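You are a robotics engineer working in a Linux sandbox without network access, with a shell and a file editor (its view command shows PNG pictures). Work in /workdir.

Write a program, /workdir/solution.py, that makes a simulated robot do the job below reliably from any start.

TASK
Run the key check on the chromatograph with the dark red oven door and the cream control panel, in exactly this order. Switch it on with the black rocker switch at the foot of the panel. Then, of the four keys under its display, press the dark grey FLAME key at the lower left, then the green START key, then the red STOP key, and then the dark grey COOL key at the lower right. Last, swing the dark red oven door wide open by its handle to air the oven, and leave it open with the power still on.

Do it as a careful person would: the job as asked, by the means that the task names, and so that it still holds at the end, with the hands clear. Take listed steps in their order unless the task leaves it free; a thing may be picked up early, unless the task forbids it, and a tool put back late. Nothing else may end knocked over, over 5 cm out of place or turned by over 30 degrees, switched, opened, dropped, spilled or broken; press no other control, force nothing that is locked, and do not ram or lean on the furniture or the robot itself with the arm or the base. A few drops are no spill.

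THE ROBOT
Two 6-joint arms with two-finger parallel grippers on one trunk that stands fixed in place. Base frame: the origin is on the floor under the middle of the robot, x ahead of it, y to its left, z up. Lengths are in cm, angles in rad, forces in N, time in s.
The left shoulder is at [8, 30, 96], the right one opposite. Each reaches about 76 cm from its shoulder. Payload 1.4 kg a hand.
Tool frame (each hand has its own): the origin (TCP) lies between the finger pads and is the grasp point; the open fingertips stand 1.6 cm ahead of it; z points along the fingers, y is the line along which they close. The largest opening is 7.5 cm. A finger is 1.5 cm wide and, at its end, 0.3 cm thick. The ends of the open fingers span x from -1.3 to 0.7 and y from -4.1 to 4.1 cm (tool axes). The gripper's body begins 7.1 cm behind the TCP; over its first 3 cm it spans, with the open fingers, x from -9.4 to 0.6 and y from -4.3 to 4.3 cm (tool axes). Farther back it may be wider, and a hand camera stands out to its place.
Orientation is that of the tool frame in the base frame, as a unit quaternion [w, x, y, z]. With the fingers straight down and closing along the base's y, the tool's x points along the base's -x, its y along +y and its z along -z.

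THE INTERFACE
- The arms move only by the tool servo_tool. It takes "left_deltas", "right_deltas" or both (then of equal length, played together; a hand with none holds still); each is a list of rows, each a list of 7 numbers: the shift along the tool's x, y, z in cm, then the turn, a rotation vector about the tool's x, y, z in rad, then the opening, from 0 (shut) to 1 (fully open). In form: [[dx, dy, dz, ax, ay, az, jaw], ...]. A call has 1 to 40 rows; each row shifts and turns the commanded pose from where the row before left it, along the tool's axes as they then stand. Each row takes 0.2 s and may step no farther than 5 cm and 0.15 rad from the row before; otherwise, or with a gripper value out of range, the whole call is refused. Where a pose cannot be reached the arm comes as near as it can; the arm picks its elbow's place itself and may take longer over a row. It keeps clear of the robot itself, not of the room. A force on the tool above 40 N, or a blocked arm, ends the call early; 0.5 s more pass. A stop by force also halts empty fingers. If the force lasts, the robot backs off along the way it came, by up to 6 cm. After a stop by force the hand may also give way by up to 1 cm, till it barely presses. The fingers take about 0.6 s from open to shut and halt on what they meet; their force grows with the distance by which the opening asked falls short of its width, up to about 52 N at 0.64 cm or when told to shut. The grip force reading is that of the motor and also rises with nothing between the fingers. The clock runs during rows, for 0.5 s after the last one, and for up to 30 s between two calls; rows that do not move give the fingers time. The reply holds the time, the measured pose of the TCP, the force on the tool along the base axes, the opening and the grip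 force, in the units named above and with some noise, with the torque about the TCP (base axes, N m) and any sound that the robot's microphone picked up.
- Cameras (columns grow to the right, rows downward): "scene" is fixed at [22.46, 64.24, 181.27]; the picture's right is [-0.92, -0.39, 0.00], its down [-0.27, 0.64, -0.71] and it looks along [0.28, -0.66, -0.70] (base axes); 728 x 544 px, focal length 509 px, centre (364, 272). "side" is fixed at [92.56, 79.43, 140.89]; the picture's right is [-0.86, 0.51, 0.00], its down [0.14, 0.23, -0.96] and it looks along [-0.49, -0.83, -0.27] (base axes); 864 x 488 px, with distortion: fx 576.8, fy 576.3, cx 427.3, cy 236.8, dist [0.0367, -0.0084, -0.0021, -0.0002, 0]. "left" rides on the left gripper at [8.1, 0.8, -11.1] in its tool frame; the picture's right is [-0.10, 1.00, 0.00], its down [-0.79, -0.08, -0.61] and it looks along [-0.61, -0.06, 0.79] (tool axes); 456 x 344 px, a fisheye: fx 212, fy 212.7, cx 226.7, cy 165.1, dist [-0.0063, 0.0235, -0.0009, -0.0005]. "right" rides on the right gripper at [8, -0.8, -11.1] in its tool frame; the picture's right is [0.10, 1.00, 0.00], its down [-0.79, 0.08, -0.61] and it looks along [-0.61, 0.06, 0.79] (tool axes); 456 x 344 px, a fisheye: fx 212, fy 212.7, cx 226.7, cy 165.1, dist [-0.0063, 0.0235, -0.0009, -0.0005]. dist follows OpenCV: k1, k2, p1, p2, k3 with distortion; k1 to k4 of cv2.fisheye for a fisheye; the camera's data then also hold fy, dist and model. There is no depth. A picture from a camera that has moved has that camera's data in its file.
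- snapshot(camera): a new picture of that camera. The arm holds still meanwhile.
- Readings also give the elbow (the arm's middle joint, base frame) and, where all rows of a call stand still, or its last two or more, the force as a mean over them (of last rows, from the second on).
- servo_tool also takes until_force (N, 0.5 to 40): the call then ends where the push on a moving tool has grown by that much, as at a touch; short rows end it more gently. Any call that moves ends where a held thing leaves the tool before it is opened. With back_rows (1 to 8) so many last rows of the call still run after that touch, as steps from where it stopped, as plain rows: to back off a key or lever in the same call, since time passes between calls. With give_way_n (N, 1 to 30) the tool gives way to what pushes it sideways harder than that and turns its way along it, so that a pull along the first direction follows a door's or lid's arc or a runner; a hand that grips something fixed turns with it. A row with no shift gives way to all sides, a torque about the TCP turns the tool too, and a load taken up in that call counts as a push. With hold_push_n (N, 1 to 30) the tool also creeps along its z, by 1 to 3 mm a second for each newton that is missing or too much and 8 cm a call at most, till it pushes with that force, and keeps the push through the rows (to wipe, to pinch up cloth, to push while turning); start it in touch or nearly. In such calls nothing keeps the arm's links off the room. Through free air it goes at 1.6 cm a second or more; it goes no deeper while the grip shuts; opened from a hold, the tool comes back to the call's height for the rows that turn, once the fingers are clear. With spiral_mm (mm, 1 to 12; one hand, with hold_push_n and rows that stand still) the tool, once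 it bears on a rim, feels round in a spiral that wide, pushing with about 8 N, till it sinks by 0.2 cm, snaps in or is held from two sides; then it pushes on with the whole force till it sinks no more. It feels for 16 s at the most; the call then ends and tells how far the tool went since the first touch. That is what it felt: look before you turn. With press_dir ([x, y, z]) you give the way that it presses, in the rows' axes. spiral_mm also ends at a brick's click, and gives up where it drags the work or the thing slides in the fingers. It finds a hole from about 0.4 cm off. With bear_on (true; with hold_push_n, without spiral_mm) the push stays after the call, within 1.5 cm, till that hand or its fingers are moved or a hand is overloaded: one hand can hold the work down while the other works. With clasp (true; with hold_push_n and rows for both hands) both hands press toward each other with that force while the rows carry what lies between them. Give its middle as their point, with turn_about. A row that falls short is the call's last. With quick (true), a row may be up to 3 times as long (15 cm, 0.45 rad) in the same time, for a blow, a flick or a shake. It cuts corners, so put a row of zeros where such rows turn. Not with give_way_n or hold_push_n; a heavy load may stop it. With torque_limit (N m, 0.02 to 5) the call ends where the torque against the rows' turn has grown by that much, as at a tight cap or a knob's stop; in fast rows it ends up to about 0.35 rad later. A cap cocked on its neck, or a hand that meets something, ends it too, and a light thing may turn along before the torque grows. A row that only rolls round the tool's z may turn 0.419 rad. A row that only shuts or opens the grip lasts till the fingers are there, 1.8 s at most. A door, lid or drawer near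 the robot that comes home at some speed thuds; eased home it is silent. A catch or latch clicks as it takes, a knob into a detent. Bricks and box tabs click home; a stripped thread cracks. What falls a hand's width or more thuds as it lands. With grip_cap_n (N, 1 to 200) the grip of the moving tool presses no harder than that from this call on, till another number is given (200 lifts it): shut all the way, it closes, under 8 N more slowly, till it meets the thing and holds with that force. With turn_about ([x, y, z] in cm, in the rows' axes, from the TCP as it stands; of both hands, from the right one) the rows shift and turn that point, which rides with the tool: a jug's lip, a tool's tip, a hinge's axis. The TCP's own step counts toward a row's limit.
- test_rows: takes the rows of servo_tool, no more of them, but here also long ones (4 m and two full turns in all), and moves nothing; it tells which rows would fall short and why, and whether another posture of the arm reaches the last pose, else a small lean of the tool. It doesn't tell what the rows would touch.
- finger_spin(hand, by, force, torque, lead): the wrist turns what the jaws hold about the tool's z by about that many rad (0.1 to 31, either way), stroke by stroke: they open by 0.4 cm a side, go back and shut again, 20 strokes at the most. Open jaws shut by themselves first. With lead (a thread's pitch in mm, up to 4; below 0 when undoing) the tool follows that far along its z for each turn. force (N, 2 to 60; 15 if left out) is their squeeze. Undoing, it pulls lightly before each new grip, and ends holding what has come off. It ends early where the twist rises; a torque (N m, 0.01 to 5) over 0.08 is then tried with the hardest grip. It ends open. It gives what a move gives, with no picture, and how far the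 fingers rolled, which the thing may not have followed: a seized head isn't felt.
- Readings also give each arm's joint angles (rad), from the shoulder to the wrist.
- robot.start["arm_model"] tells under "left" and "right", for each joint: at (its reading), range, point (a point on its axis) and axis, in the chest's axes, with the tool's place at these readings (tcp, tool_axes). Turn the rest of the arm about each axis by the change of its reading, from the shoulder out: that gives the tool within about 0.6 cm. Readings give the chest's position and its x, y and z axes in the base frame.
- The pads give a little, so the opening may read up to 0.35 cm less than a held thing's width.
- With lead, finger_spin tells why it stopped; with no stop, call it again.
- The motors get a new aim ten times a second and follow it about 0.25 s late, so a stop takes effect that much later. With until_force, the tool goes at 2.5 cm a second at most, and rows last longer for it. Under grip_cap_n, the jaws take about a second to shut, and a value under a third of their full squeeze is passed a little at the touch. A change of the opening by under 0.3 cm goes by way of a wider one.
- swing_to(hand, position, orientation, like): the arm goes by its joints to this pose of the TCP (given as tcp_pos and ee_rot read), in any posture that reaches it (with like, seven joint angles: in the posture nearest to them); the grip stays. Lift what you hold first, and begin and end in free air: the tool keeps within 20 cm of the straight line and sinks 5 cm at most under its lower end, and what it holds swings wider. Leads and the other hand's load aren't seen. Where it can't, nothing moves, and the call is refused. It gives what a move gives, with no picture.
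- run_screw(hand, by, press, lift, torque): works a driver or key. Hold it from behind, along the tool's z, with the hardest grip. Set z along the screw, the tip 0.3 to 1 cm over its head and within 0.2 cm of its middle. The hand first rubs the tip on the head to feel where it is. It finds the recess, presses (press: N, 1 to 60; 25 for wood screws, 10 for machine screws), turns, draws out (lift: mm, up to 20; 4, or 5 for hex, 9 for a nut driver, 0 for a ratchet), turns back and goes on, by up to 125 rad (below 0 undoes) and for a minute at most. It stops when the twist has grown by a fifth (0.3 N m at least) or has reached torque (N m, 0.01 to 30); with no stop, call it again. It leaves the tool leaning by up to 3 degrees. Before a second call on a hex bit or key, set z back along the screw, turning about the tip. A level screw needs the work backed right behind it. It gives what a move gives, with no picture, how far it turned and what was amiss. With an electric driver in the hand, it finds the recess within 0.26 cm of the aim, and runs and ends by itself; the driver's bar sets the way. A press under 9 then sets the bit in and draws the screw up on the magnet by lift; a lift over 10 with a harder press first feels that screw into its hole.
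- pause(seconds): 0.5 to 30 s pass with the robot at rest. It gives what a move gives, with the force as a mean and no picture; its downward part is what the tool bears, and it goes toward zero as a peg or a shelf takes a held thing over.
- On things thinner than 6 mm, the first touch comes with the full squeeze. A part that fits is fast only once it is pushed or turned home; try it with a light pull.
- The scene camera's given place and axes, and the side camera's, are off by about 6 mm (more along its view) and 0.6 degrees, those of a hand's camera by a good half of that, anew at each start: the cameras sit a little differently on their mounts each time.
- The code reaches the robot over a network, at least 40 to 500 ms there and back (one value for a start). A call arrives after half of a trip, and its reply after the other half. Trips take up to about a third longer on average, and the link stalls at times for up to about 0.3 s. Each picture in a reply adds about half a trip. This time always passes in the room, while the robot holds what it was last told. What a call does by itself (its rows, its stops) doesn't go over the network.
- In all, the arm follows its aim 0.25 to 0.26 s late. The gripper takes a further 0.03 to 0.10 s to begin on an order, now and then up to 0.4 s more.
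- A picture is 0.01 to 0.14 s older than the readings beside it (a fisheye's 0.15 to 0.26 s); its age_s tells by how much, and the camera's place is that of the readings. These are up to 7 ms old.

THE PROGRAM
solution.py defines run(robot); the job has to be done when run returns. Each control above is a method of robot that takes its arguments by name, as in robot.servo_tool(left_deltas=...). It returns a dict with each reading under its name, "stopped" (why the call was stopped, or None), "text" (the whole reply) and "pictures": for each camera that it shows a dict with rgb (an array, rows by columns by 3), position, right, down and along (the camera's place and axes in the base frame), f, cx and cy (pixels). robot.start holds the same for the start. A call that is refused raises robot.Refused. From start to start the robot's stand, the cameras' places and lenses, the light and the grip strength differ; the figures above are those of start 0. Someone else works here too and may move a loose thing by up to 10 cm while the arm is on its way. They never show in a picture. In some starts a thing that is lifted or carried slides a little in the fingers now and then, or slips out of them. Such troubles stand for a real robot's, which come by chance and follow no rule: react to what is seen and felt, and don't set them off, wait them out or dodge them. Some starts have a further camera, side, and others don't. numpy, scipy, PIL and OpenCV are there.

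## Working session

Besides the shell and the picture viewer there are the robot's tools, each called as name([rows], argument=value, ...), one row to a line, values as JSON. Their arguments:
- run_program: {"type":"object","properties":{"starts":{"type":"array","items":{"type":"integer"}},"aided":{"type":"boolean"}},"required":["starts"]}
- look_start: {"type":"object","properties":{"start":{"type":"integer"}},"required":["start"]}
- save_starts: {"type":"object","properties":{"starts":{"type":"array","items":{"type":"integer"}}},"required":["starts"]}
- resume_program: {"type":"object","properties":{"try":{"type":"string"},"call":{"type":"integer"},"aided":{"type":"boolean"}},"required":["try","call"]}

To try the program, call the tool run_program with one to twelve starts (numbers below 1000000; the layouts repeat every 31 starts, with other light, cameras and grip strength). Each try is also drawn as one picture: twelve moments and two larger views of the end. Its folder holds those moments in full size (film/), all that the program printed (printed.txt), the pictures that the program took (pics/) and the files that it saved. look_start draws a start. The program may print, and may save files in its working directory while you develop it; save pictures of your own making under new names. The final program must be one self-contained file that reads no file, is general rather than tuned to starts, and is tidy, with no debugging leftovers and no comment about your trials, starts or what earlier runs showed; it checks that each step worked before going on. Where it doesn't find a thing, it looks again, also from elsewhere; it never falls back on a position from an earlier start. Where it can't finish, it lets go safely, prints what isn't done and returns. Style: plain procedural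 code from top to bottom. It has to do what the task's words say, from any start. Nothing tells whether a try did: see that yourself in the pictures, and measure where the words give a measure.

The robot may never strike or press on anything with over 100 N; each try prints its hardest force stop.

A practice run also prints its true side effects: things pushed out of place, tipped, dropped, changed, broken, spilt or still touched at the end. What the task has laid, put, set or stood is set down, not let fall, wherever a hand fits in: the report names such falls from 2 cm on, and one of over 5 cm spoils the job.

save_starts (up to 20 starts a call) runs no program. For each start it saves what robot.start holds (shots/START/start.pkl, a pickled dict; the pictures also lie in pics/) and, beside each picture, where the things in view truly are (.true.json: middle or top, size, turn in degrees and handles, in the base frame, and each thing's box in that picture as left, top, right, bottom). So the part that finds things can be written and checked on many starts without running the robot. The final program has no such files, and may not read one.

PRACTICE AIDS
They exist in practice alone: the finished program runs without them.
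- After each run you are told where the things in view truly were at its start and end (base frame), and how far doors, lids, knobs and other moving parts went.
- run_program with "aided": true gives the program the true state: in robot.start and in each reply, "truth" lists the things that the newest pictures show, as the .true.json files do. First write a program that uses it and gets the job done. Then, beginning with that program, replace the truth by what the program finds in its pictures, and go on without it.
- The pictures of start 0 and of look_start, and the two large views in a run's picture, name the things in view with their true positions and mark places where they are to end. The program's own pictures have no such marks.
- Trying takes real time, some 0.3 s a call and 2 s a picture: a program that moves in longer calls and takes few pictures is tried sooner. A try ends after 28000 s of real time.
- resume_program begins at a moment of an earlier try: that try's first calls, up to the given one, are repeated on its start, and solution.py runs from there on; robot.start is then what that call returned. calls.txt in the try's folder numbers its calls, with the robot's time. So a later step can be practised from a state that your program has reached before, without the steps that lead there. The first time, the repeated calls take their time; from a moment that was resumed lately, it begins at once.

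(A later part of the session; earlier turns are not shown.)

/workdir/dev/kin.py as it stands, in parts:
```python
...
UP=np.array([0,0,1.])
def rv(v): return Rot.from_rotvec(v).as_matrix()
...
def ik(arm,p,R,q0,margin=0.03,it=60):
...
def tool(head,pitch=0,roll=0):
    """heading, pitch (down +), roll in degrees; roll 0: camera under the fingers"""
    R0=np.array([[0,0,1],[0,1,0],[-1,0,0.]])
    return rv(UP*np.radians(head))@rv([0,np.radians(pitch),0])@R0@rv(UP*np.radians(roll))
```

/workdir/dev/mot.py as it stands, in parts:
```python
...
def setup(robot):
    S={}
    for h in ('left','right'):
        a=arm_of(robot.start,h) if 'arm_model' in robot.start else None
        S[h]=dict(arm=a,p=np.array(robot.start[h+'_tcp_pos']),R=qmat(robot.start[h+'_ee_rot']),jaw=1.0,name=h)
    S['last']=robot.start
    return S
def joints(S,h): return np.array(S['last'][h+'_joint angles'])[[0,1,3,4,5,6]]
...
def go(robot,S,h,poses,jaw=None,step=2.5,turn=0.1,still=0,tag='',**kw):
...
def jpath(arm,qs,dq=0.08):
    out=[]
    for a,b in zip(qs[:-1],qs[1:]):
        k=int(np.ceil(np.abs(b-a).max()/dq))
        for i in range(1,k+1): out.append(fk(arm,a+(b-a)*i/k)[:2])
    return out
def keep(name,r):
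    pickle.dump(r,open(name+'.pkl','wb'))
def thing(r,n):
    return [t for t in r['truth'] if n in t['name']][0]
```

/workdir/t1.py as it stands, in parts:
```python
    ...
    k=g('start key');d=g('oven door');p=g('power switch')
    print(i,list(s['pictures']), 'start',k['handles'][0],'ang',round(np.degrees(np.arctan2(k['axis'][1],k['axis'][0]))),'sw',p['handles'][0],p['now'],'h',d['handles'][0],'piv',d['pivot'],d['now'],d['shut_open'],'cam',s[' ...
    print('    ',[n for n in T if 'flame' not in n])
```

View /tmp/a.png

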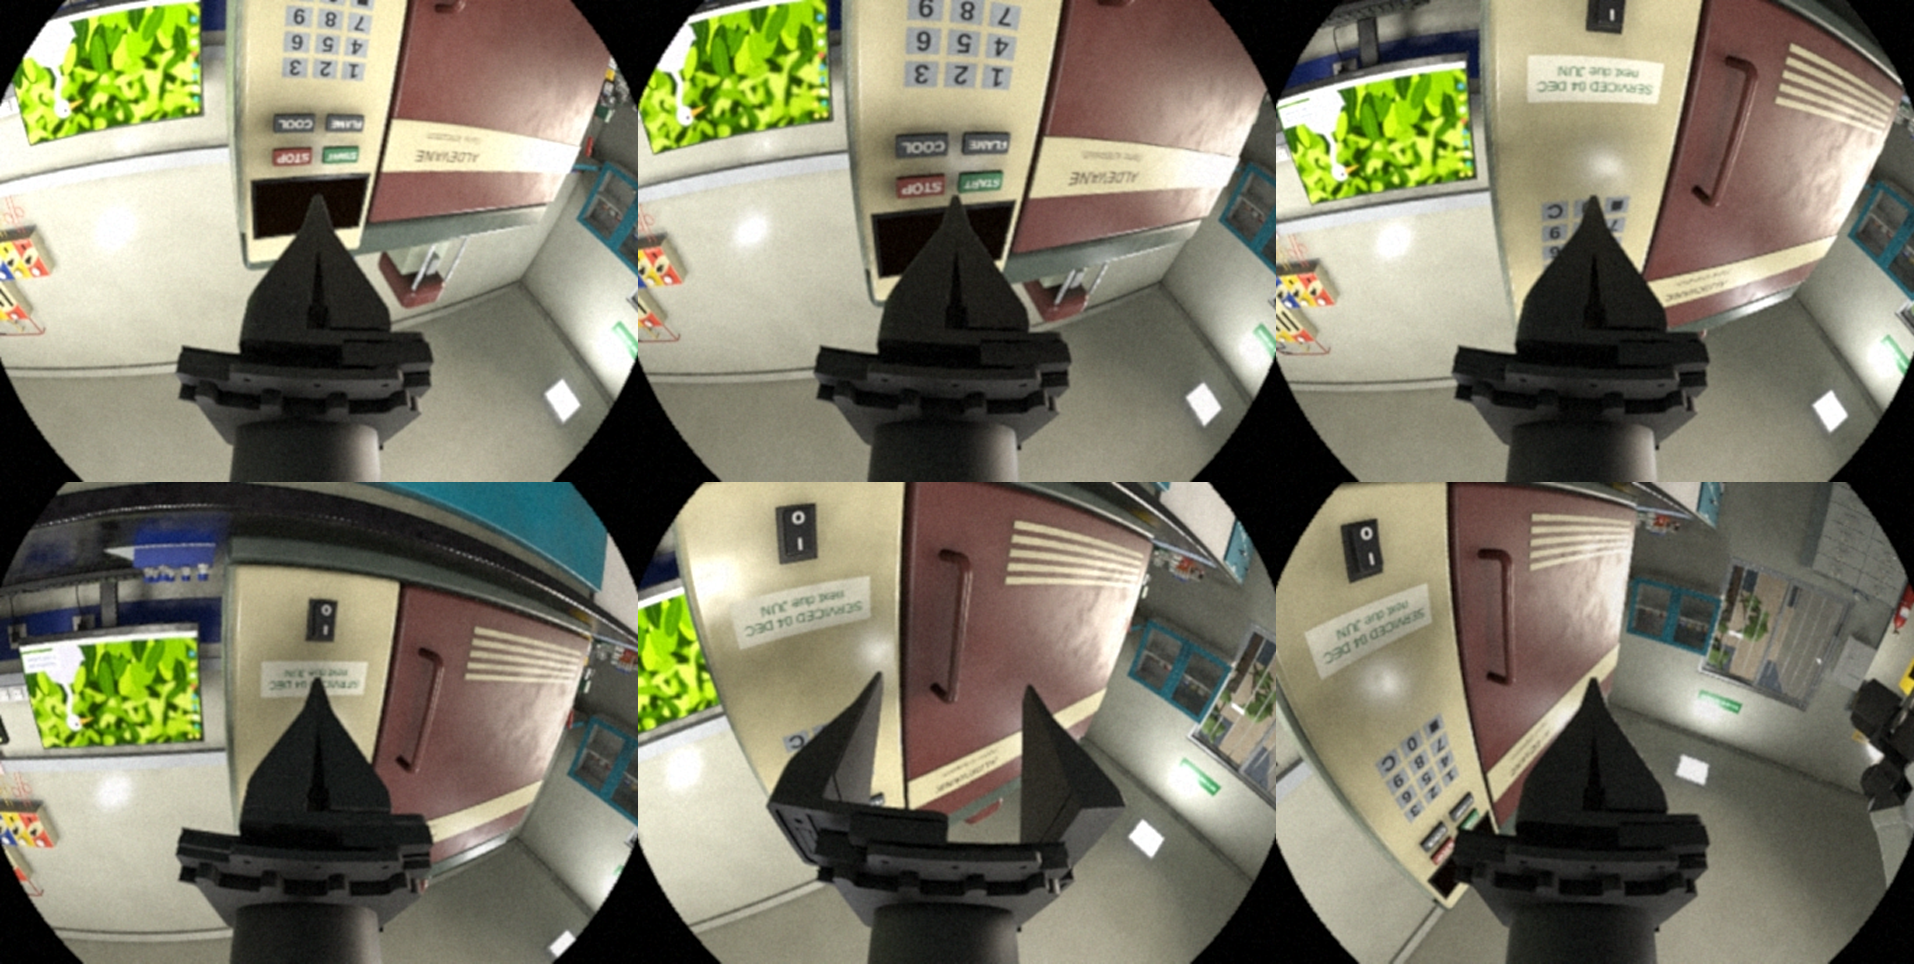

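```bash
cd /workdir/dev; cat > cam.py <<'E'
import numpy as np,cv2
def cam_axes(pic): 
    from scipy.spatial.transform import Rotation as Rot
    return Rot.from_matrix(np.array([pic['right'],pic['down'],pic['along']]).T).as_matrix()
def pix(pic,P):
    """P in camera frame"""
    x,y,z=P[...,0],P[...,1],P[...,2]
    k=pic.get('dist')
    if pic.get('model')=='fisheye':
        r=np.hypot(x,y)+1e-9;t=np.arctan2(r,z);t2=t*t
        s=t*(1+t2*(k[0]+t2*(k[1]+t2*(k[2]+t2*k[3]))))/r
        a,b=x*s,y*s
    else:
        z=np.maximum(z,1e-3);a,b=x/z,y/z
        if k is not None:
            r2=np.minimum(a*a+b*b,2);s=1+r2*(k[0]+r2*(k[1]+r2*k[4]))
            a,b=a*s+2*k[2]*a*b+k[3]*(r2+2*a*a),b*s+k[2]*(r2+2*b*b)+2*k[3]*a*b
    return np.stack([pic['f']*a+pic['cx'],pic.get('fy',pic['f'])*b+pic['cy']],-1)
def rectify(pic,Rf,tf,box,res,w=0):
    """Rf,tf: face->camera"""
    us=np.arange(box[0],box[1],res)+res/2;vs=np.arange(box[3],box[2],-res)-res/2
    U,V=np.meshgrid(us,vs)
    P=np.stack([U,V,U*0+w],-1)@Rf.T+tf
    m=pix(pic,P).astype(np.float32)
    return cv2.remap(pic['rgb'],m[...,0],m[...,1],cv2.INTER_CUBIC)
u=np.array([-1,-1,0])/2**.5;n=np.array([-1,1,0])/2**.5
FACE=np.array([u,[0,0,1],n]).T
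def true_origin(things):
    T={t['name']:t for t in things}
    k=np.mean([T['flame chromatograph %s key'%a]['handles'][0] for a in ('start','stop','flame','cool')],0)
    return k-0.5*n
def grid(im,box,res,step=1,lab=2):
    im=im.copy()
    for a in range(int(np.ceil(box[0])),int(box[1])+1):
        if a%step==0:
            x=int((a-box[0])/res);cv2.line(im,(x,0),(x,8),(0,255,255),1)
            if a%lab==0: cv2.putText(im,str(a),(x-8,22),0,0.4,(0,255,255),1)
    for a in range(int(np.ceil(box[2])),int(box[3])+1):
        if a%step==0:
            y=int((box[3]-a)/res);cv2.line(im,(0,y),(8,y),(0,255,255),1)
            if a%lab==0: cv2.putText(im,str(a),(10,y+4),0,0.4,(0,255,255),1)
    return im
E
cat > t3.py <<'E'
from cam import *
import pickle,json
box=(-56,12,-38,20);res=0.06
ims=[]
for i in range(31):
    s=pickle.load(open(f'../shots/{i}/start.pkl','rb'));o=true_origin(json.load(open(f'../shots/{i}/pics/000_scene.true.json'))['things'])
    pic=s['pictures']['scene'];C=cam_axes(pic)
    ims.append(rectify(pic,C.T@FACE,C.T@(o-pic['position']),box,res))
g=[cv2.GaussianBlur(cv2.cvtColor(im,cv2.COLOR_RGB2GRAY).astype(np.float32),(0,0),1) for im in ims]
ref=g[4];Hs=[]
mask=np.zeros(ref.shape,np.uint8);mask[130:-90,150:-110]=1
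for a in g:
    H=np.eye(3,dtype=np.float32)
    for sg in (15,5,1):
        _,H=cv2.findTransformECC(cv2.GaussianBlur(ref,(0,0),sg),cv2.GaussianBlur(a,(0,0),sg),H,cv2.MOTION_HOMOGRAPHY,(3,30,1e-4),mask,1)
    Hs.append(H)
Hm=np.mean(Hs,0)
out=np.median([cv2.warpPerspective(im,H@np.linalg.inv(Hm),ref.shape[::-1],flags=cv2.INTER_LINEAR|cv2.WARP_INVERSE_MAP) for im,H in zip(ims,Hs)],0).astype(np.uint8)
np.save('avg.npy',out)
cv2.imwrite('/tmp/a.png',grid(out[...,::-1],box,res))
E
time python3 t3.py
```

```text
real	1m6.357s
user	1m6.305s
sys	0m5.572s
```

View /tmp/a.png

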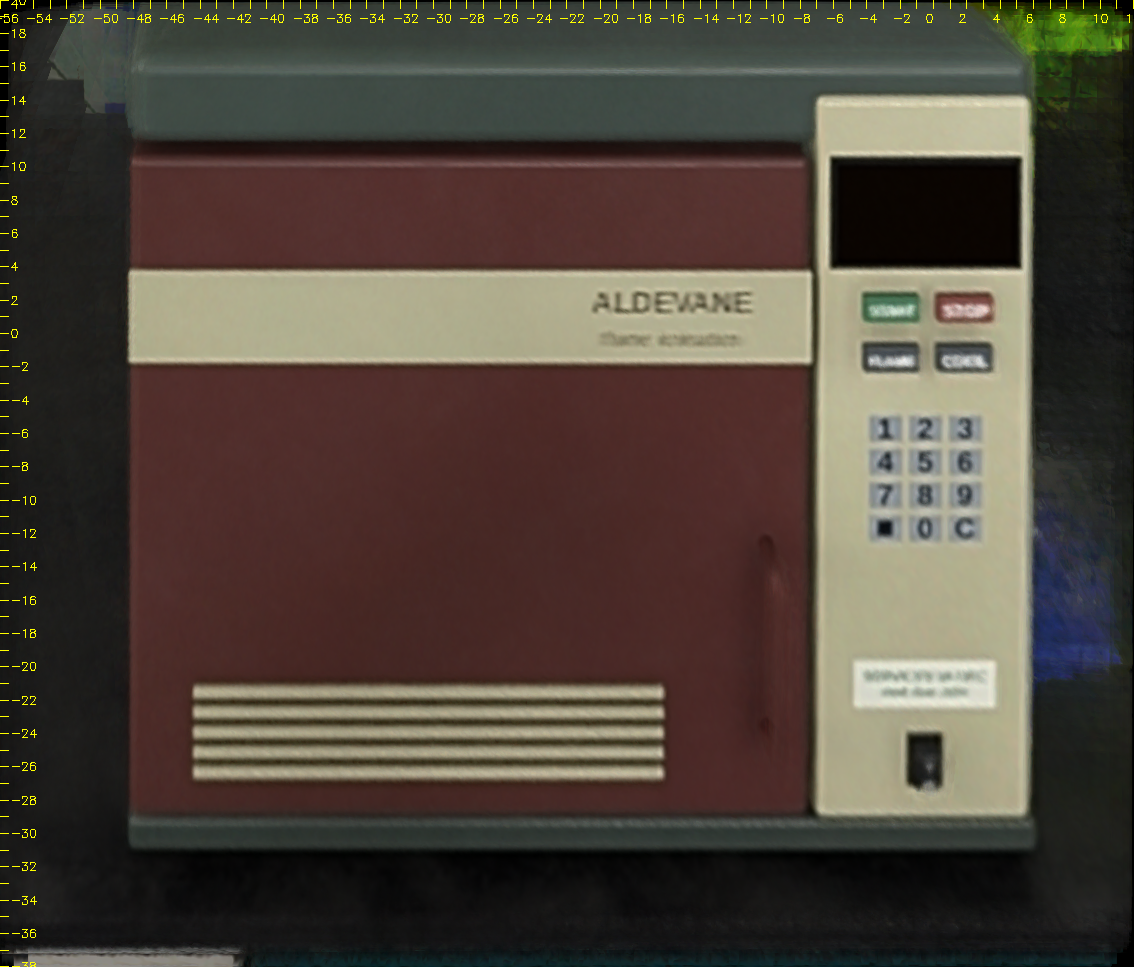

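```bash
cd /workdir/dev; cat > t4.py <<'E'
from cam import *
a=np.load('avg.npy').astype(float);box=(-56,12,-38,20);res=0.06
def X(uu): return int((uu-box[0])/res)
def Y(v): return int((box[3]-v)/res)
from scipy.signal import find_peaks
def scan(name,horizontal,c0,c1,lo,hi,th=1.2):
    if horizontal: p=a[Y(c1):Y(c0),X(lo):X(hi)].mean((0,2));co=lo+res*np.arange(len(p))+res/2
    else: p=a[Y(hi):Y(lo),X(c0):X(c1)].mean((1,2));co=hi-res*np.arange(len(p))-res/2
    g=np.gradient(cv2.GaussianBlur(p[None],(0,0),1.5)[0]);pk,_=find_peaks(abs(g),height=th)
    print(name,[(round(float(co[k])+(0.25 if horizontal else -0.15),2),int(np.sign(g[k]))) for k in pk])
scan('disp h',1,6,9,-10,9);scan('stripe h',1,-1.5,-1.1,-52,9);scan('door h',1,-10,-4,-52,-5,0.7);scan('vent h',1,-26.5,-21,-52,9)
scan('keys h',1,1.9,2.2,-6,6);scan('pad h',1,-5.4,-5.1,-6,6);scan('sw h',1,-25.5,-24.5,-6,6)
scan('door v',0,-40,-25,-34,18,0.7);scan('panel v',0,-3.5,-3.1,-34,18);scan('sw v',0,-1,-0.6,-34,-18)
for nm,(uu,v) in dict(door=(-30,-10),stripe=(-30,1),panel=(0,-16),lid=(-30,14),disp=(0,7),start=(-2.3,2.1),stop=(2,2.1),flame=(-2.3,-.9),pad=(-3.3,-7.2),label=(-4.3,-22),sw=(-1,-25),base=(-20,-30),under=(-20,-33),left=(-51,-10)).items(): print(nm,a[Y(v),X(uu)])
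E
python3 t4.py
```

```text
disp h [(-7.26, -1), (-6.66, 1), (-5.88, -1), (-5.4, -1), (5.58, 1), (6.24, -1)]
stripe h [(-48.0, 1), (-7.38, 1), (-7.02, -1), (-6.6, 1), (-6.18, -1), (-4.38, 1), (-3.96, -1), (-3.6, 1), (-2.94, -1), (-2.52, 1), (-1.62, 1), (-0.9, -1), (-0.54, 1), (-0.0, 1), (0.36, -1), (0.84, 1), (1.26, -1), (1.5, 1), (1.98, -1), (2.34, 1), (2.64, 1), (3.24, -1), (3.84, 1), (5.52, 1), (6.18, -1)]
door h [(-47.88, 1), (-47.4, -1), (-7.26, -1), (-6.66, 1), (-6.24, -1)]
vent h [(-47.94, 1), (-44.1, 1), (-43.74, -1), (-16.32, 1), (-15.9, -1), (-7.32, -1), (-6.72, 1), (-6.18, -1), (-4.5, 1), (-1.32, -1), (0.84, 1), (4.02, -1), (5.4, 1), (6.18, -1)]
keys h [(-4.94, -1), (-4.04, -1), (-3.62, 1), (-0.56, 1), (-0.02, 1), (0.34, -1), (0.76, 1), (3.88, 1), (5.44, 1), (6.04, -1)]
pad h [(-3.56, -1), (-3.26, 1), (-2.84, -1), (-2.42, 1), (-2.0, -1), (-1.58, 1), (-1.16, -1), (-0.56, -1), (-0.2, -1), (0.16, 1), (0.82, 1), (1.18, -1), (1.84, -1), (2.2, -1), (2.56, 1), (3.16, 1), (5.44, 1), (6.04, -1)]
sw h [(-1.76, 1), (-1.34, -1), (-0.8, 1), (0.34, -1), (0.82, 1), (5.38, 1), (6.04, -1)]
door v [(17.04, 1), (16.62, 1), (15.78, 1), (15.36, -1), (11.4, -1), (10.2, 1), (9.84, -1), (4.02, -1), (3.6, 1), (3.24, -1), (-1.56, 1), (-1.98, -1), (-2.4, 1), (-20.76, -1), (-21.3, 1), (-22.08, -1), (-22.56, 1), (-23.28, -1), (-23.76, 1), (-24.48, -1), (-24.96, 1), (-25.68, -1), (-26.16, 1), (-26.88, -1), (-27.42, 1), (-28.86, -1), (-29.28, 1), (-29.76, -1), (-30.54, 1), (-31.14, -1), (-31.68, 1)]
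panel v [(16.2, 1), (15.78, 1), (15.36, -1), (14.46, -1), (14.1, 1), (13.44, -1), (10.8, 1), (10.44, -1), (9.96, -1), (3.72, 1), (3.3, -1), (2.7, 1), (2.28, -1), (1.98, 1), (1.5, 1), (0.84, -1), (0.48, 1), (0.12, -1), (-0.3, 1), (-0.72, -1), (-1.02, 1), (-1.56, 1), (-2.16, -1), (-2.52, 1), (-3.0, -1), (-5.22, -1), (-5.7, 1), (-6.24, -1), (-6.66, 1), (-7.08, -1), (-7.44, 1), (-7.86, -1), (-8.28, 1), (-8.7, 1), (-9.18, -1), (-9.54, 1), (-10.02, -1), (-10.68, 1), (-11.34, -1), (-12.36, 1), (-13.08, -1), (-19.86, 1), (-20.4, -1), (-21.06, 1), (-21.54, -1), (-22.02, 1), (-22.62, -1), (-28.68, 1), (-29.1, -1), (-29.82, -1), (-31.14, -1)]
sw v [(-19.8, 1), (-20.4, -1), (-21.0, 1), (-21.48, -1), (-21.96, 1), (-22.62, -1), (-23.64, 1), (-24.12, -1), (-24.78, 1), (-25.92, -1), (-27.54, 1), (-29.1, -1), (-29.52, 1), (-29.82, -1), (-31.14, -1)]
door [74. 40. 38.]
stripe [178. 175. 144.]
panel [174. 172. 142.]
lid [64. 75. 68.]
disp [11.  5.  2.]
start [ 72. 110.  81.]
stop [119.  69.  63.]
flame [72. 74. 75.]
pad [149. 150. 153.]
label [219. 220. 204.]
sw [33. 32. 28.]
base [47. 56. 51.]
under [14. 14. 13.]
left [29. 28. 28.]
```

```bash
cd /workdir/dev; cat > fit.py <<'E'
from cam import *
from kin import rv,UP,Rot,least_squares
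CREAM=(176,173,143);RED=(76,41,39);BLACK=(12,8,6);GREY=(70,72,74);LID=(58,68,62)
PAR=dict(pw=6.4,pb=-29.1,pt=14.0,dw=5.7,d0=3.8,d1=10.5,dz=0.1,kw=1.7,kh=0.8,kz=0.5,nu=2.4,nv=2.0,n0=-5.9,nw=1.0,nh=0.8,nz=0.05,
  lw=4.3,l0=-22.6,l1=-19.8,sw=1.1,s0=-27.5,s1=-24.3,sz=0.3,dl=-47.9,dr=-7.2,db=-29.0,dt=10.2,doz=0.0,t0=-1.9,t1=3.7,v0=-44,v1=-16,vv=-21.7,vp=1.2,vh=0.38,vz=0.3)
def parts(p):
    L=[('body',-48.2,6.4,-31.1,15.5,-0.5,-0.5,LID,''),
       ('door',p['dl'],p['dr'],p['db'],p['dt'],p['doz'],p['doz'],RED,'lbt'),
       ('stripe',p['dl'],p['dr'],p['t0'],p['t1'],p['doz'],p['doz'],CREAM,'lbt'),
       ('panel',-p['pw'],p['pw'],p['pb'],p['pt'],0,0,CREAM,'lbt'),
       ('display',-p['dw'],p['dw'],p['d0'],p['d1'],0,p['dz'],BLACK,'lrbt'),
       ('label',-p['lw'],p['lw'],p['l0'],p['l1'],0,0,(215,216,200),'lrbt'),
       ('rocker',-p['sw'],p['sw'],p['s0'],p['s1'],0,p['sz'],(32,31,28),'lrbt')]
    for a,b,c in ((-2.2,1.5,(60,120,80)),(2.2,1.5,(135,60,58)),(-2.2,-1.5,GREY),(2.2,-1.5,GREY)):
        L.append(('key',a-p['kw'],a+p['kw'],b-p['kh'],b+p['kh'],0,p['kz'],c,'lrbt'))
    for i in (-1,0,1):
        for j in range(4):
            a,b=i*p['nu'],p['n0']-j*p['nv']
            L.append(('pad',a-p['nw'],a+p['nw'],b-p['nh'],b+p['nh'],0,p['nz'],(135,140,150),'lrbt'))
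    for j in range(5):
        b=p['vv']-j*p['vp'];L.append(('vent',p['v0'],p['v1'],b-p['vh'],b+p['vh'],p['doz'],p['doz']+p['vz'],CREAM,'lr'+'t'*(j==0)+'b'*(j==4)))
    return L
def paint(L,pts):
    out=np.full(pts.shape[:-1]+(3,),25.)
    for _,a,b,c,d,_,_,col,_ in L:
        out[(pts[...,0]>=a)&(pts[...,0]<b)&(pts[...,1]>=c)&(pts[...,1]<d)]=col
    return out
def edges(L,L0=None):
    E=[];names=[]
    for (nm,a,b,c,d,w0,w1,col,sides),q in zip(L,L0 or L):
        for s in sides:
            ln=q[4]-q[3] if s in 'lr' else q[2]-q[1]
            k=max(1,int(round(ln/(0.7 if ln<12 else 1.3))))
            for f in (np.arange(k)+1)/(k+1):
                E.append({'l':(a,c+f*(d-c),-1,0),'r':(b,c+f*(d-c),1,0),'b':(a+f*(b-a),c,0,-1),'t':(a+f*(b-a),d,0,1)}[s]+(w0,w1));names.append(nm)
    E=np.array(E);D=paint(L,E[:,:2]+0.1*E[:,2:4])-paint(L,E[:,:2]-0.1*E[:,2:4])
    return E,D,np.array(names)
def e3(E,R,t):
    c=-R.T@t
    near=((c[:2]-E[:,:2])*E[:,2:4]).sum(1)>0
    return np.c_[E[:,:2],np.where(near,E[:,4],E[:,5])],np.c_[E[:,2:4],np.zeros(len(E))]
def px(pic,P): return pix(pic,P)-0.5
def sample(im,m):
    m=m.astype(np.float32);s=m.shape[:-1]
    return cv2.remap(im,m[...,0].reshape(s[0],-1),m[...,1].reshape(s[0],-1),cv2.INTER_LINEAR).reshape(s+im.shape[2:])
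def match(pic,valid,E,D,R,t,L):
    im=cv2.GaussianBlur(pic['rgb'].astype(np.float32),(0,0),0.7)
    P,M=e3(E,R,t);T=np.cross(M,UP)
    c=px(pic,P@R.T+t);tan=px(pic,(P+0.1*T)@R.T+t)-c;tan/=np.linalg.norm(tan,axis=1)[:,None]+1e-9
    nr=tan[:,::-1]*[1,-1];o=((px(pic,(P+0.1*M)@R.T+t)-c)*nr).sum(1);nr*=np.sign(o)[:,None]
    s=np.arange(-L-1,L+1.01,0.5)
    g=c[:,None,None]+s[None,:,None,None]*nr[:,None,None]+np.array([-1,0,1])[None,None,:,None]*tan[:,None,None]
    ok=(sample(valid,g).min((1,2))>0.99)&(abs(o)*10>1.0)
    pr=sample(im,g).mean(2);gr=(pr[:,2:]-pr[:,:-2])
    sc=(gr*(D/(np.linalg.norm(D,axis=1)[:,None]+1e-6))[:,None]).sum(2)
    k=np.argmax((np.minimum(sc,np.linalg.norm(D,axis=1)[:,None]*0.6+0.05*sc)*np.exp(-0.5*(s[1:-1]/L)**2))[:,1:-1],1)+1;i=np.arange(len(k))
    for _ in range(2): k=np.clip(k+np.argmax(np.stack([sc[i,k-1],sc[i,k],sc[i,k+1]]),0)-1,1,sc.shape[1]-2)
    a,b,d=sc[i,k-1],sc[i,k],sc[i,k+1]
    good=ok&(b>=a)&(b>=d)&(b>2+0.03*np.linalg.norm(D,axis=1))
    off=s[1:-1][k]+0.25*(a-d)/np.minimum(a-2*b+d,-1e-6)
    return ok,good,c+off[:,None]*nr,nr,P
def refine(pic,valid,E,D,R,t,Ls=(8,5,3,2,2)):
    for L in Ls:
        ok,good,q,nr,P=match(pic,valid,E,D,R,t,L)
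        if good.sum()<20: return R,t,0,0,9
        m=P[good].mean(0);c=R@m+t
        def res(x): return ((px(pic,(P[good]-m)@(rv(x[:3]/20)@R).T+c+x[3:])-q[good])*nr[good]).sum(1)
        x=least_squares(res,np.zeros(6),loss='cauchy',f_scale=L/5,max_nfev=15).x
        r=res(x);R=rv(x[:3]/20)@R;t=c+x[3:]-R@m
    return R,t,int((abs(r)<1).sum()),int(ok.sum()),float(np.median(abs(r)))
def valid_of(pic,jaw=0):
    h,w=pic['rgb'].shape[:2];v=np.zeros((h,w),np.float32);v[2:-2,2:-2]=1
    if pic.get('model')=='fisheye':
        y,x=np.mgrid[:h,:w];v[np.hypot(x-pic['cx'],y-pic['cy'])>225]=0
        if jaw<0.5: cv2.fillPoly(v,[np.array([(222,132),(233,132),(288,215),(315,245),(315,344),(120,344),(120,245),(165,215)])],0)
        else: cv2.fillPoly(v,[np.array([(168,128),(182,128),(182,225),(268,225),(268,135),(284,135),(355,225),(330,344),(110,344),(88,225)])],0)
    return v
def shift(pic,valid,L,R,t,reach=6,res=0.2,box=(-20,8,-31,14)):
    big=(box[0]-reach,box[1]+reach,box[2]-reach,box[3]+reach)
    def mesh(b): return np.stack(np.meshgrid(np.arange(b[0],b[1]-1e-6,res)+res/2,np.arange(b[2],b[3]-1e-6,res)+res/2),-1)
    G=mesh(big);tem=cv2.GaussianBlur(paint(L,G).astype(np.float32),(0,0),1.5)
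    g=mesh(box);m=px(pic,np.dstack([g,g[...,0]*0])@R.T+t)
    im=sample(pic['rgb'].astype(np.float32),m);v=(sample(valid,m)>0.99).astype(np.float32)
    sc=cv2.matchTemplate(tem,im,cv2.TM_CCOEFF_NORMED,mask=v);sc[~np.isfinite(sc)]=-1
    j,i=np.unravel_index(sc.argmax(),sc.shape)
    return t-R@np.array([i*res-reach,j*res-reach,0]),float(sc.max())
def draw(pic,E,R,t,k=2):
    im=cv2.resize(pic['rgb'][...,::-1],None,fx=k,fy=k,interpolation=cv2.INTER_CUBIC)
    for p in pix(pic,e3(E,R,t)[0]@R.T+t)*k:
        if abs(p).max()<5000: cv2.circle(im,(int(p[0]),int(p[1])),1,(255,0,255),-1)
    return im
E
cat > t5.py <<'E'
from fit import *
import pickle
np.set_printoptions(precision=2,suppress=True,linewidth=170)
L=parts(PAR);E,D,nm=edges(L);print(len(E))
O=np.array([60.0,-21.9,120.2]);ims=[];views=[]
for k in (0,2,3,4,5,6,7):
    r=pickle.load(open(f'../runs/004_start0/a{k}.pkl','rb'));pic=r['snap']['pictures']['right'];C=cam_axes(pic)
    v=valid_of(pic,r['right_gripper_width']/7.5)
    R,t=C.T@FACE,C.T@(O-pic['position'])
    t,sc=shift(pic,v,L,R,t)
    R,t,a,b,m=refine(pic,v,E,D,R,t,(10,8,5,3,2,2))
    Ct=FACE@R.T;pt=O-Ct@t
    print(k,round(sc,2),a,b,round(m,2),'cam err',pt-pic['position'],np.degrees(Rot.from_matrix(Ct@C.T).as_rotvec()),'tcp err',pt+Ct@C.T@(np.array(r['right_tcp_pos'])-pic['position'])-r['right_tcp_pos'])
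    ims.append(draw(pic,E,R,t));views.append((pic,v,R,t))
pickle.dump(views,open('views.pkl','wb'))
cv2.imwrite('/tmp/a.png',np.vstack([np.hstack([ims[0],ims[2]]),np.hstack([ims[4],ims[5]])])[:,:])
E
time python3 t5.py
```

```text
545
0 0.76 238 319 0.33 cam err [-0.53  0.59 -0.04] [ 0.09 -0.62 -0.65] tcp err [-0.67  0.47  0.06]
2 0.7 215 284 0.35 cam err [-0.55  0.65 -0.15] [-0.08 -0.78 -0.35] tcp err [-0.69  0.6  -0.  ]
3 0.7 196 257 0.31 cam err [-0.74  0.71  0.02] [ 0.38 -0.34 -0.37] tcp err [-0.82  0.59  0.05]
4 0.72 124 208 0.46 cam err [ 1.86 -0.16  1.24] [-1.35 -1.53  0.56] tcp err [1.69 0.13 1.61]
5 0.71 123 241 0.28 cam err [ 0.42  0.14 -0.09] [-0.47 -1.53 -0.48] tcp err [0.24 0.09 0.27]
6 0.69 86 226 0.15 cam err [-0.1   2.2   2.68] [3.61 3.13 0.17] tcp err [0.32 1.75 1.97]
7 0.64 232 340 0.31 cam err [-0.87  0.21  0.22] [0.61 0.49 0.23] tcp err [-0.82  0.17  0.18]
real	0m3.719s
user	0m2.443s
sys	0m0.221s
```

View /tmp/a.png

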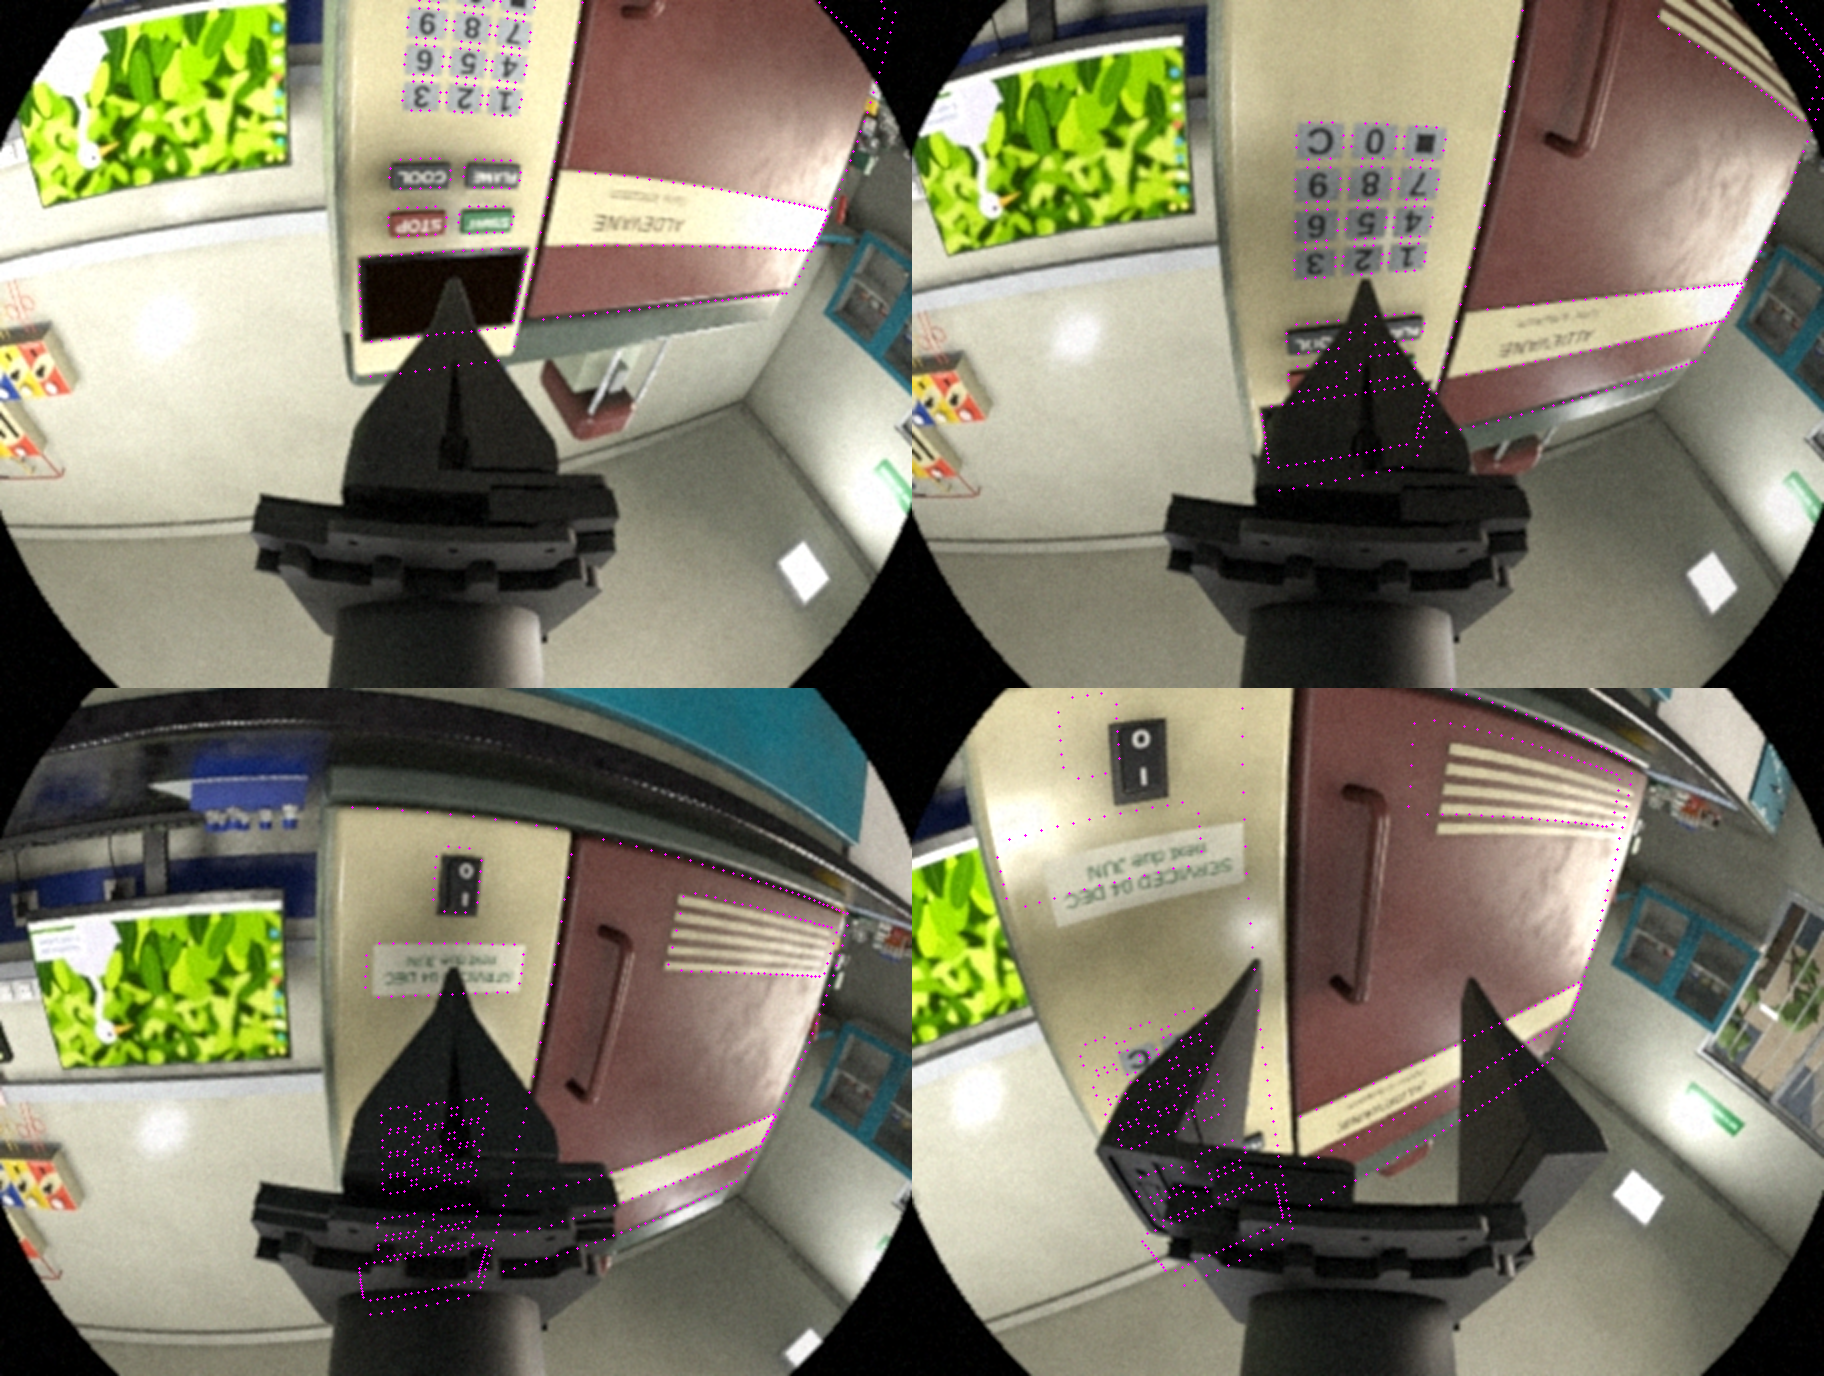

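```bash
cd /workdir/dev; cat > e2.py <<'E'
def run(robot):
    S=setup(robot);s=robot.start
    u=np.array([-1,-1,0])/2**.5;n=np.array([-1,1,0])/2**.5
    K=np.array(thing(s,'start key')['handles'][0]);SW=np.array(thing(s,'power switch')['handles'][0]);HD=np.array(thing(s,'oven door')['handles'][0])
    arm=S['right']['arm'];c=[0]
    def shot(r,h='right'):
        keep('a%d'%c[0],dict(r,snap=robot.snapshot(camera=h),hand=h));c[0]+=1
    R=tool(-28,0);p=K+2.2*u-UP*4-R[:,2]*14
    q1,e=ik(arm,p,R,np.array([0.4,0.3,1.5,-0.3,2.5,0]))
    q0=joints(S,'right');qa=q0.copy();qa[1]=-0.1;qa[2]=1.8;qa[0]=0.3
    shot(go(robot,S,'right',jpath(arm,[q0,qa,q1]),jaw=0,step=4,turn=0.14,still=2))
    for tgt,hd,pt,back in [(K,-28,0,4),(K+4.4*u-3*UP,-28,0,4),(K+2*u,-5,0,10),(K+2*u-UP*8,-35,20,8),(SW,-28,15,10),(SW,-28,10,4),(HD,-15,10,12),(HD,-10,0,5)]:
        R=tool(hd,pt);shot(go(robot,S,'right',[(tgt-R[:,2]*back,R)],still=2))
    R=tool(55,0);p=np.array([35,8,107.])
    go(robot,S,'right',[(S['right']['p']+n*6+u*6,tool(0,0)),(p,R)],still=2)
    R2=tool(0,90)
    r=go(robot,S,'left',[(np.array([39,28,118.]),R2),(np.array([38,8,118.]),R2)],still=2,step=4);shot(r,'left')
    r=go(robot,S,'right',[(p,tool(55,0,90))],still=2,turn=0.14);shot(r,'left')
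    r=go(robot,S,'right',[(p,tool(55,0,0))],jaw=1,still=4,turn=0.14);shot(r,'left')
E
cat kin.py mot.py e2.py > ../solution.py
```

```text
(no output)
```

run_program(starts=[8,4], aided=true)

```text
start 8: the program ran to its end; ended at 41 s after 25 calls; force stops 0; side effects: none; picture: runs/005_start8/film.png
truly, at the start (base frame, cm): flame chromatograph power switch middle [66.8, -21.6, 94.2], turned to -0.0 degrees (shut 0.0, open 20.0); flame chromatograph flame key middle [68.4, -20.2, 118.7], slid to -0.0 (shut 0.0, open 0.2); flame chromatograph start key middle [68.4, -20.2, 121.7], slid to -0.0 (shut 0.0, open 0.2); flame chromatograph stop key middle [65.3, -23.3, 121.7], slid to -0.0 (shut 0.0, open 0.2); flame chromatograph cool key middle [65.3, -23.3, 118.7], slid to -0.0 (shut 0.0, open 0.2); flame chromatograph oven door middle [87.6, -3.8, 110.6], turned to 0.0 degrees (shut 0.0, open 105.0); autosampler vial middle [67.0, -41.4, 89.7], turned -135.0 degrees; autosampler vial middle [66.8, -44.5, 89.7], turned -135.0 degrees; vial rack middle [70.0, -43.1, 88.5], turned -138.0 degrees; autosampler vial middle [71.6, -43.2, 89.7], turned -135.0 degrees; autosampler vial middle [71.4, -46.3, 89.7], turned -135.0 degrees; bench paper middle [71.9, -47.6, 87.5], its own corners [[69.7, -36.1, 87.5], [60.8, -44.2, 87.6], [74.1, -59.0, 87.5], [83.1, -51.0, 87.5]], 100% lying open; spares upper drawer middle [79.8, -31.9, 73.4], slid to 0.0 (shut 0.0, open 36.0)
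truly, at the end (base frame, cm): flame chromatograph power switch middle [66.8, -21.6, 94.2], turned to -0.0 degrees (shut 0.0, open 20.0); flame chromatograph flame key middle [68.4, -20.2, 118.7], slid to -0.0 (shut 0.0, open 0.2); flame chromatograph start key middle [68.4, -20.2, 121.7], slid to -0.0 (shut 0.0, open 0.2); flame chromatograph stop key middle [65.3, -23.3, 121.7], slid to -0.0 (shut 0.0, open 0.2); flame chromatograph cool key middle [65.3, -23.3, 118.7], slid to -0.0 (shut 0.0, open 0.2); flame chromatograph oven door middle [87.6, -3.8, 110.6], turned to 0.0 degrees (shut 0.0, open 105.0)
truly, parts that move: flame chromatograph power switch turns from 0 (shut) to 20 (open) degrees: -0 at the start, -0 to -0 on the way, -0 at the end; flame chromatograph flame key slides from 0 (shut) to 2 (open) mm: -0 at the start, -0 to -0 on the way, -0 at the end; flame chromatograph start key slides from 0 (shut) to 2 (open) mm: -0 at the start, -0 to -0 on the way, -0 at the end; flame chromatograph stop key slides from 0 (shut) to 2 (open) mm: -0 at the start, -0 to -0 on the way, -0 at the end; flame chromatograph cool key slides from 0 (shut) to 2 (open) mm: -0 at the start, -0 to -0 on the way, -0 at the end; flame chromatograph oven door turns from 0 (shut) to 105 (open) degrees: 0 at the start, 0 to 0 on the way, 0 at the end; spares upper drawer slides from 0 (shut) to 360 (open) mm: 0 at the start, 0 to 0 on the way, 0 at the end
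 right t 6.1 cmd [ 54.28 -14.98 117.7 ] err [-0.14 -0.16 -0.03] [0.14 0.22 0.26] F [-1.5, -2.9, -0.7] q [ 0.59  0.22  1.57 -0.21  2.65  0.01] stop None []
 right t 8.7 cmd [ 64.67 -18.12 121.7 ] err [-0.35  0.04  0.6 ] [ 0.43 -0.61 -0.07] F [-2.0, -0.3, 0.0] q [0.42 0.59 0.87 0.1  2.48 0.01] stop None []
 right t 10.8 cmd [ 61.56 -21.23 118.7 ] err [ 0.14  0.31 -0.34] [-0.    0.33 -0.07] F [4.4, 3.2, 2.0] q [ 0.39  0.38  1.33 -0.14  2.45  0.  ] stop None []
 right t 13.4 cmd [ 56.82 -20.54 121.7 ] err [0.27 0.23 0.2 ] [ 0.38 -0.58  0.06] F [3.8, 2.2, 1.9] q [ 0.31  0.07  1.59 -0.1   1.97  0.  ] stop None []
 right t 15.9 cmd [ 60.63 -17.1  116.44] err [-0.26 -0.45 -0.31] [-0.91 -0.04  2.63] F [4.0, 0.4, 0.2] q [0.44 0.82 0.3  1.04 2.5  0.48] stop None []
 right t 19.1 cmd [ 57.87 -16.67  97.69] err [-0.36 -1.07 -0.18] [-0.69 -0.64  1.51] F [-4.5, -4.3, -1.0] q [ 0.46  0.44  1.84 -0.31  2.46  0.3 ] stop None []
 right t 21.2 cmd [ 62.92 -19.35  95.79] err [-0.2  -0.39  0.48] [-0.53 -0.79  1.77] F [-4.5, -1.0, 0.0] q [ 0.38  0.6   1.74 -0.54  2.4   0.17] stop None []
 right t 23.7 cmd [ 60.68 -10.34 103.88] err [-0.22 -0.68 -0.86] [-0.79 -0.75  1.53] F [2.0, 0.9, -0.8] q [ 0.53  0.48  1.65 -0.34  2.32  0.14] stop None []
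 right t 25.9 cmd [ 67.18 -12.53 101.8 ] err [-0.62 -0.14  0.43] [-0.36 -1.27  1.97] F [-5.5, -1.7, 1.7] q [ 0.42  0.65  1.6  -0.71  2.13 -0.02] stop None []
 right t 30.8 cmd [ 35.   8. 107.] err [-0.84 -1.42 -1.22] [-0.82 -0.7   1.5 ] F [1.1, -0.3, -2.4] q [ 0.88 -0.07  2.38 -0.73  1.46 -0.02] stop None []
 left t 32.3 cmd [ 38.   8. 118.] err [  1.38  21.56 -17.15] [ 0.34  0.23 -0.11] F [-1.0, 0.1, -2.0] q [0.01 0.43 1.18 1.53 1.58 0.01] stop None []
 right t 36.5 cmd [ 35.   8. 107.] err [-1.06 -1.18 -0.22] [-0.28 -1.95  2.13] F [-0.4, 0.1, 1.7] q [ 0.74  0.05  2.44 -0.94  1.31  1.54] stop None []
 right t 40.8 cmd [ 35.   8. 107.] err [-1.06 -1.45 -1.21] [-0.68 -0.63  2.23] F [0.8, -1.8, -2.3] q [ 0.87 -0.08  2.39 -0.73  1.45 -0.02] stop None []

start 4: the program ran to its end; ended at 38 s after 25 calls; force stops 0; side effects: none; picture: runs/005_start4/film.png
truly, at the start (base frame, cm): flame chromatograph power switch middle [59.7, -14.6, 94.2], turned to -0.0 degrees (shut 0.0, open 20.0); flame chromatograph flame key middle [61.4, -13.1, 118.7], slid to -0.0 (shut 0.0, open 0.2); flame chromatograph start key middle [61.4, -13.1, 121.7], slid to -0.0 (shut 0.0, open 0.2); flame chromatograph stop key middle [58.2, -16.2, 121.7], slid to -0.0 (shut 0.0, open 0.2); flame chromatograph cool key middle [58.2, -16.2, 118.7], slid to -0.0 (shut 0.0, open 0.2); flame chromatograph oven door middle [80.6, 3.3, 110.6], turned to 0.0 degrees (shut 0.0, open 105.0); autosampler vial middle [59.9, -34.3, 89.7], turned -135.0 degrees; autosampler vial middle [59.7, -37.5, 89.7], turned -135.0 degrees; vial rack middle [62.9, -36.1, 88.5], turned -138.0 degrees; autosampler vial middle [62.7, -40.7, 89.7], turned -135.0 degrees; autosampler vial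 middle [64.5, -36.1, 89.7], turned -135.0 degrees; autosampler vial middle [64.3, -39.2, 89.7], turned -135.0 degrees; bench paper middle [64.8, -40.5, 87.5], its own corners [[62.6, -29.1, 87.5], [53.7, -37.1, 87.6], [67.1, -52.0, 87.5], [76.0, -43.9, 87.5]], 100% lying open; mouse mat middle [35.1, -72.6, 87.6], turned -135.0 degrees; spares upper drawer middle [72.8, -24.8, 73.4], slid to 0.0 (shut 0.0, open 36.0)
truly, at the end (base frame, cm): flame chromatograph power switch middle [59.7, -14.6, 94.2], turned to -0.0 degrees (shut 0.0, open 20.0); flame chromatograph flame key middle [61.4, -13.1, 118.7], slid to -0.0 (shut 0.0, open 0.2); flame chromatograph start key middle [61.4, -13.1, 121.7], slid to -0.0 (shut 0.0, open 0.2); flame chromatograph stop key middle [58.2, -16.2, 121.7], slid to -0.0 (shut 0.0, open 0.2); flame chromatograph cool key middle [58.2, -16.2, 118.7], slid to -0.0 (shut 0.0, open 0.2); flame chromatograph oven door middle [80.6, 3.3, 110.6], turned to 0.0 degrees (shut 0.0, open 105.0)
truly, parts that move: flame chromatograph power switch turns from 0 (shut) to 20 (open) degrees: -0 at the start, -0 to -0 on the way, -0 at the end; flame chromatograph flame key slides from 0 (shut) to 2 (open) mm: -0 at the start, -0 to -0 on the way, -0 at the end; flame chromatograph start key slides from 0 (shut) to 2 (open) mm: -0 at the start, -0 to -0 on the way, -0 at the end; flame chromatograph stop key slides from 0 (shut) to 2 (open) mm: -0 at the start, -0 to -0 on the way, -0 at the end; flame chromatograph cool key slides from 0 (shut) to 2 (open) mm: -0 at the start, -0 to -0 on the way, -0 at the end; flame chromatograph oven door turns from 0 (shut) to 105 (open) degrees: 0 at the start, 0 to 0 on the way, 0 at the end; spares upper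 drawer slides from 0 (shut) to 360 (open) mm: 0 at the start, 0 to 0 on the way, 0 at the end; spares lower drawer slides from 0 (shut) to 360 (open) mm: 0 at the start, 0 to 0 on the way, 0 at the end
 right t 6.1 cmd [ 47.28  -7.88 117.7 ] err [-0.01 -0.34 -0.16] [-0.17  0.3   0.1 ] F [-2.1, -3.8, -2.0] q [ 0.84  0.2   1.61 -0.22  2.9   0.01] stop None []
 right t 8.4 cmd [ 57.67 -11.02 121.7 ] err [-0.21 -0.14  0.13] [ 0.04 -0.18 -0.07] F [-4.7, -3.0, -3.3] q [ 0.63  0.46  1.09  0.01  2.69 -0.  ] stop None []
 right t 10.3 cmd [ 54.56 -14.13 118.7 ] err [ 0.17  0.22 -0.43] [-0.79  0.86 -0.15] F [3.7, 3.0, 1.9] q [ 0.61  0.27  1.48 -0.16  2.67 -0.  ] stop None []
 right t 12.7 cmd [ 49.82 -13.44 121.7 ] err [ 0.25  0.16 -0.23] [-0.16  0.09 -0.02] F [-0.7, 1.7, 0.4] q [ 0.58 -0.05  1.72 -0.1   2.24 -0.  ] stop None []
 right t 15.0 cmd [ 53.63 -10.   116.44] err [-0.38 -0.51  0.49] [-0.5  -1.28  2.31] F [-2.2, -3.1, -1.7] q [0.66 0.76 0.34 1.26 2.67 0.74] stop None []
 right t 17.9 cmd [50.77 -9.67 97.69] err [ 0.32 -0.61  1.1 ] [ 0.01 -2.    1.71] F [0.1, -0.6, 3.1] q [ 0.7   0.37  1.85 -0.12  2.67  0.5 ] stop None []
 right t 19.9 cmd [ 55.82 -12.35  95.79] err [ 0.13 -0.53  0.63] [-0.18 -1.47  1.89] F [-2.5, -1.5, 0.8] q [ 0.59  0.51  1.88 -0.52  2.6   0.26] stop None []
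 right t 22.3 cmd [ 53.58  -3.24 103.88] err [-0.2  -0.45 -0.75] [-0.86 -0.58  1.46] F [1.2, 0.2, -2.9] q [ 0.75  0.43  1.7  -0.26  2.54  0.23] stop None []
 right t 24.2 cmd [ 60.08  -5.43 101.8 ] err [-0.38 -0.19  0.7 ] [-0.35 -1.19  1.81] F [-3.1, -2.2, 2.0] q [ 0.62  0.57  1.74 -0.76  2.34 -0.02] stop None []
 right t 28.3 cmd [ 35.   8. 107.] err [-0.47 -1.29 -1.05] [-1.22 -0.82  1.39] F [0.2, 0.0, -2.6] q [ 0.87 -0.07  2.36 -0.72  1.46 -0.02] stop None []
 left t 29.8 cmd [ 38.   8. 118.] err [  1.22  21.52 -17.25] [ 0.23  0.46 -0.11] F [-2.9, 0.5, -3.3] q [0.01 0.43 1.19 1.53 1.57 0.01] stop None []
 right t 33.5 cmd [ 35.   8. 107.] err [-0.73 -1.01  0.09] [-0.48 -1.8   2.03] F [-0.6, -0.2, 2.1] q [ 0.73  0.05  2.41 -0.91  1.31  1.54] stop None []
 right t 37.7 cmd [ 35.   8. 107.] err [-0.53 -1.06 -0.9 ] [-0.64 -0.52  2.12] F [1.0, 0.7, -1.2] q [ 0.87 -0.06  2.36 -0.72  1.45 -0.02] stop None []
```

```bash
cd /workdir; ls runs; d=$(ls -d runs/*start8 | tail -1); python3 - $d <<'E'
import sys,cv2,glob,numpy as np
fs=sorted(glob.glob(sys.argv[1]+'/pics/*left.png'))[1:]
ims=[cv2.resize(cv2.imread(f)[:260,60:380],None,fx=2,fy=2,interpolation=cv2.INTER_CUBIC) for f in fs]
cv2.imwrite('/tmp/a.png',np.hstack(ims))
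E
```

```text
003_start0
004_start0
005_start4
005_start8
```

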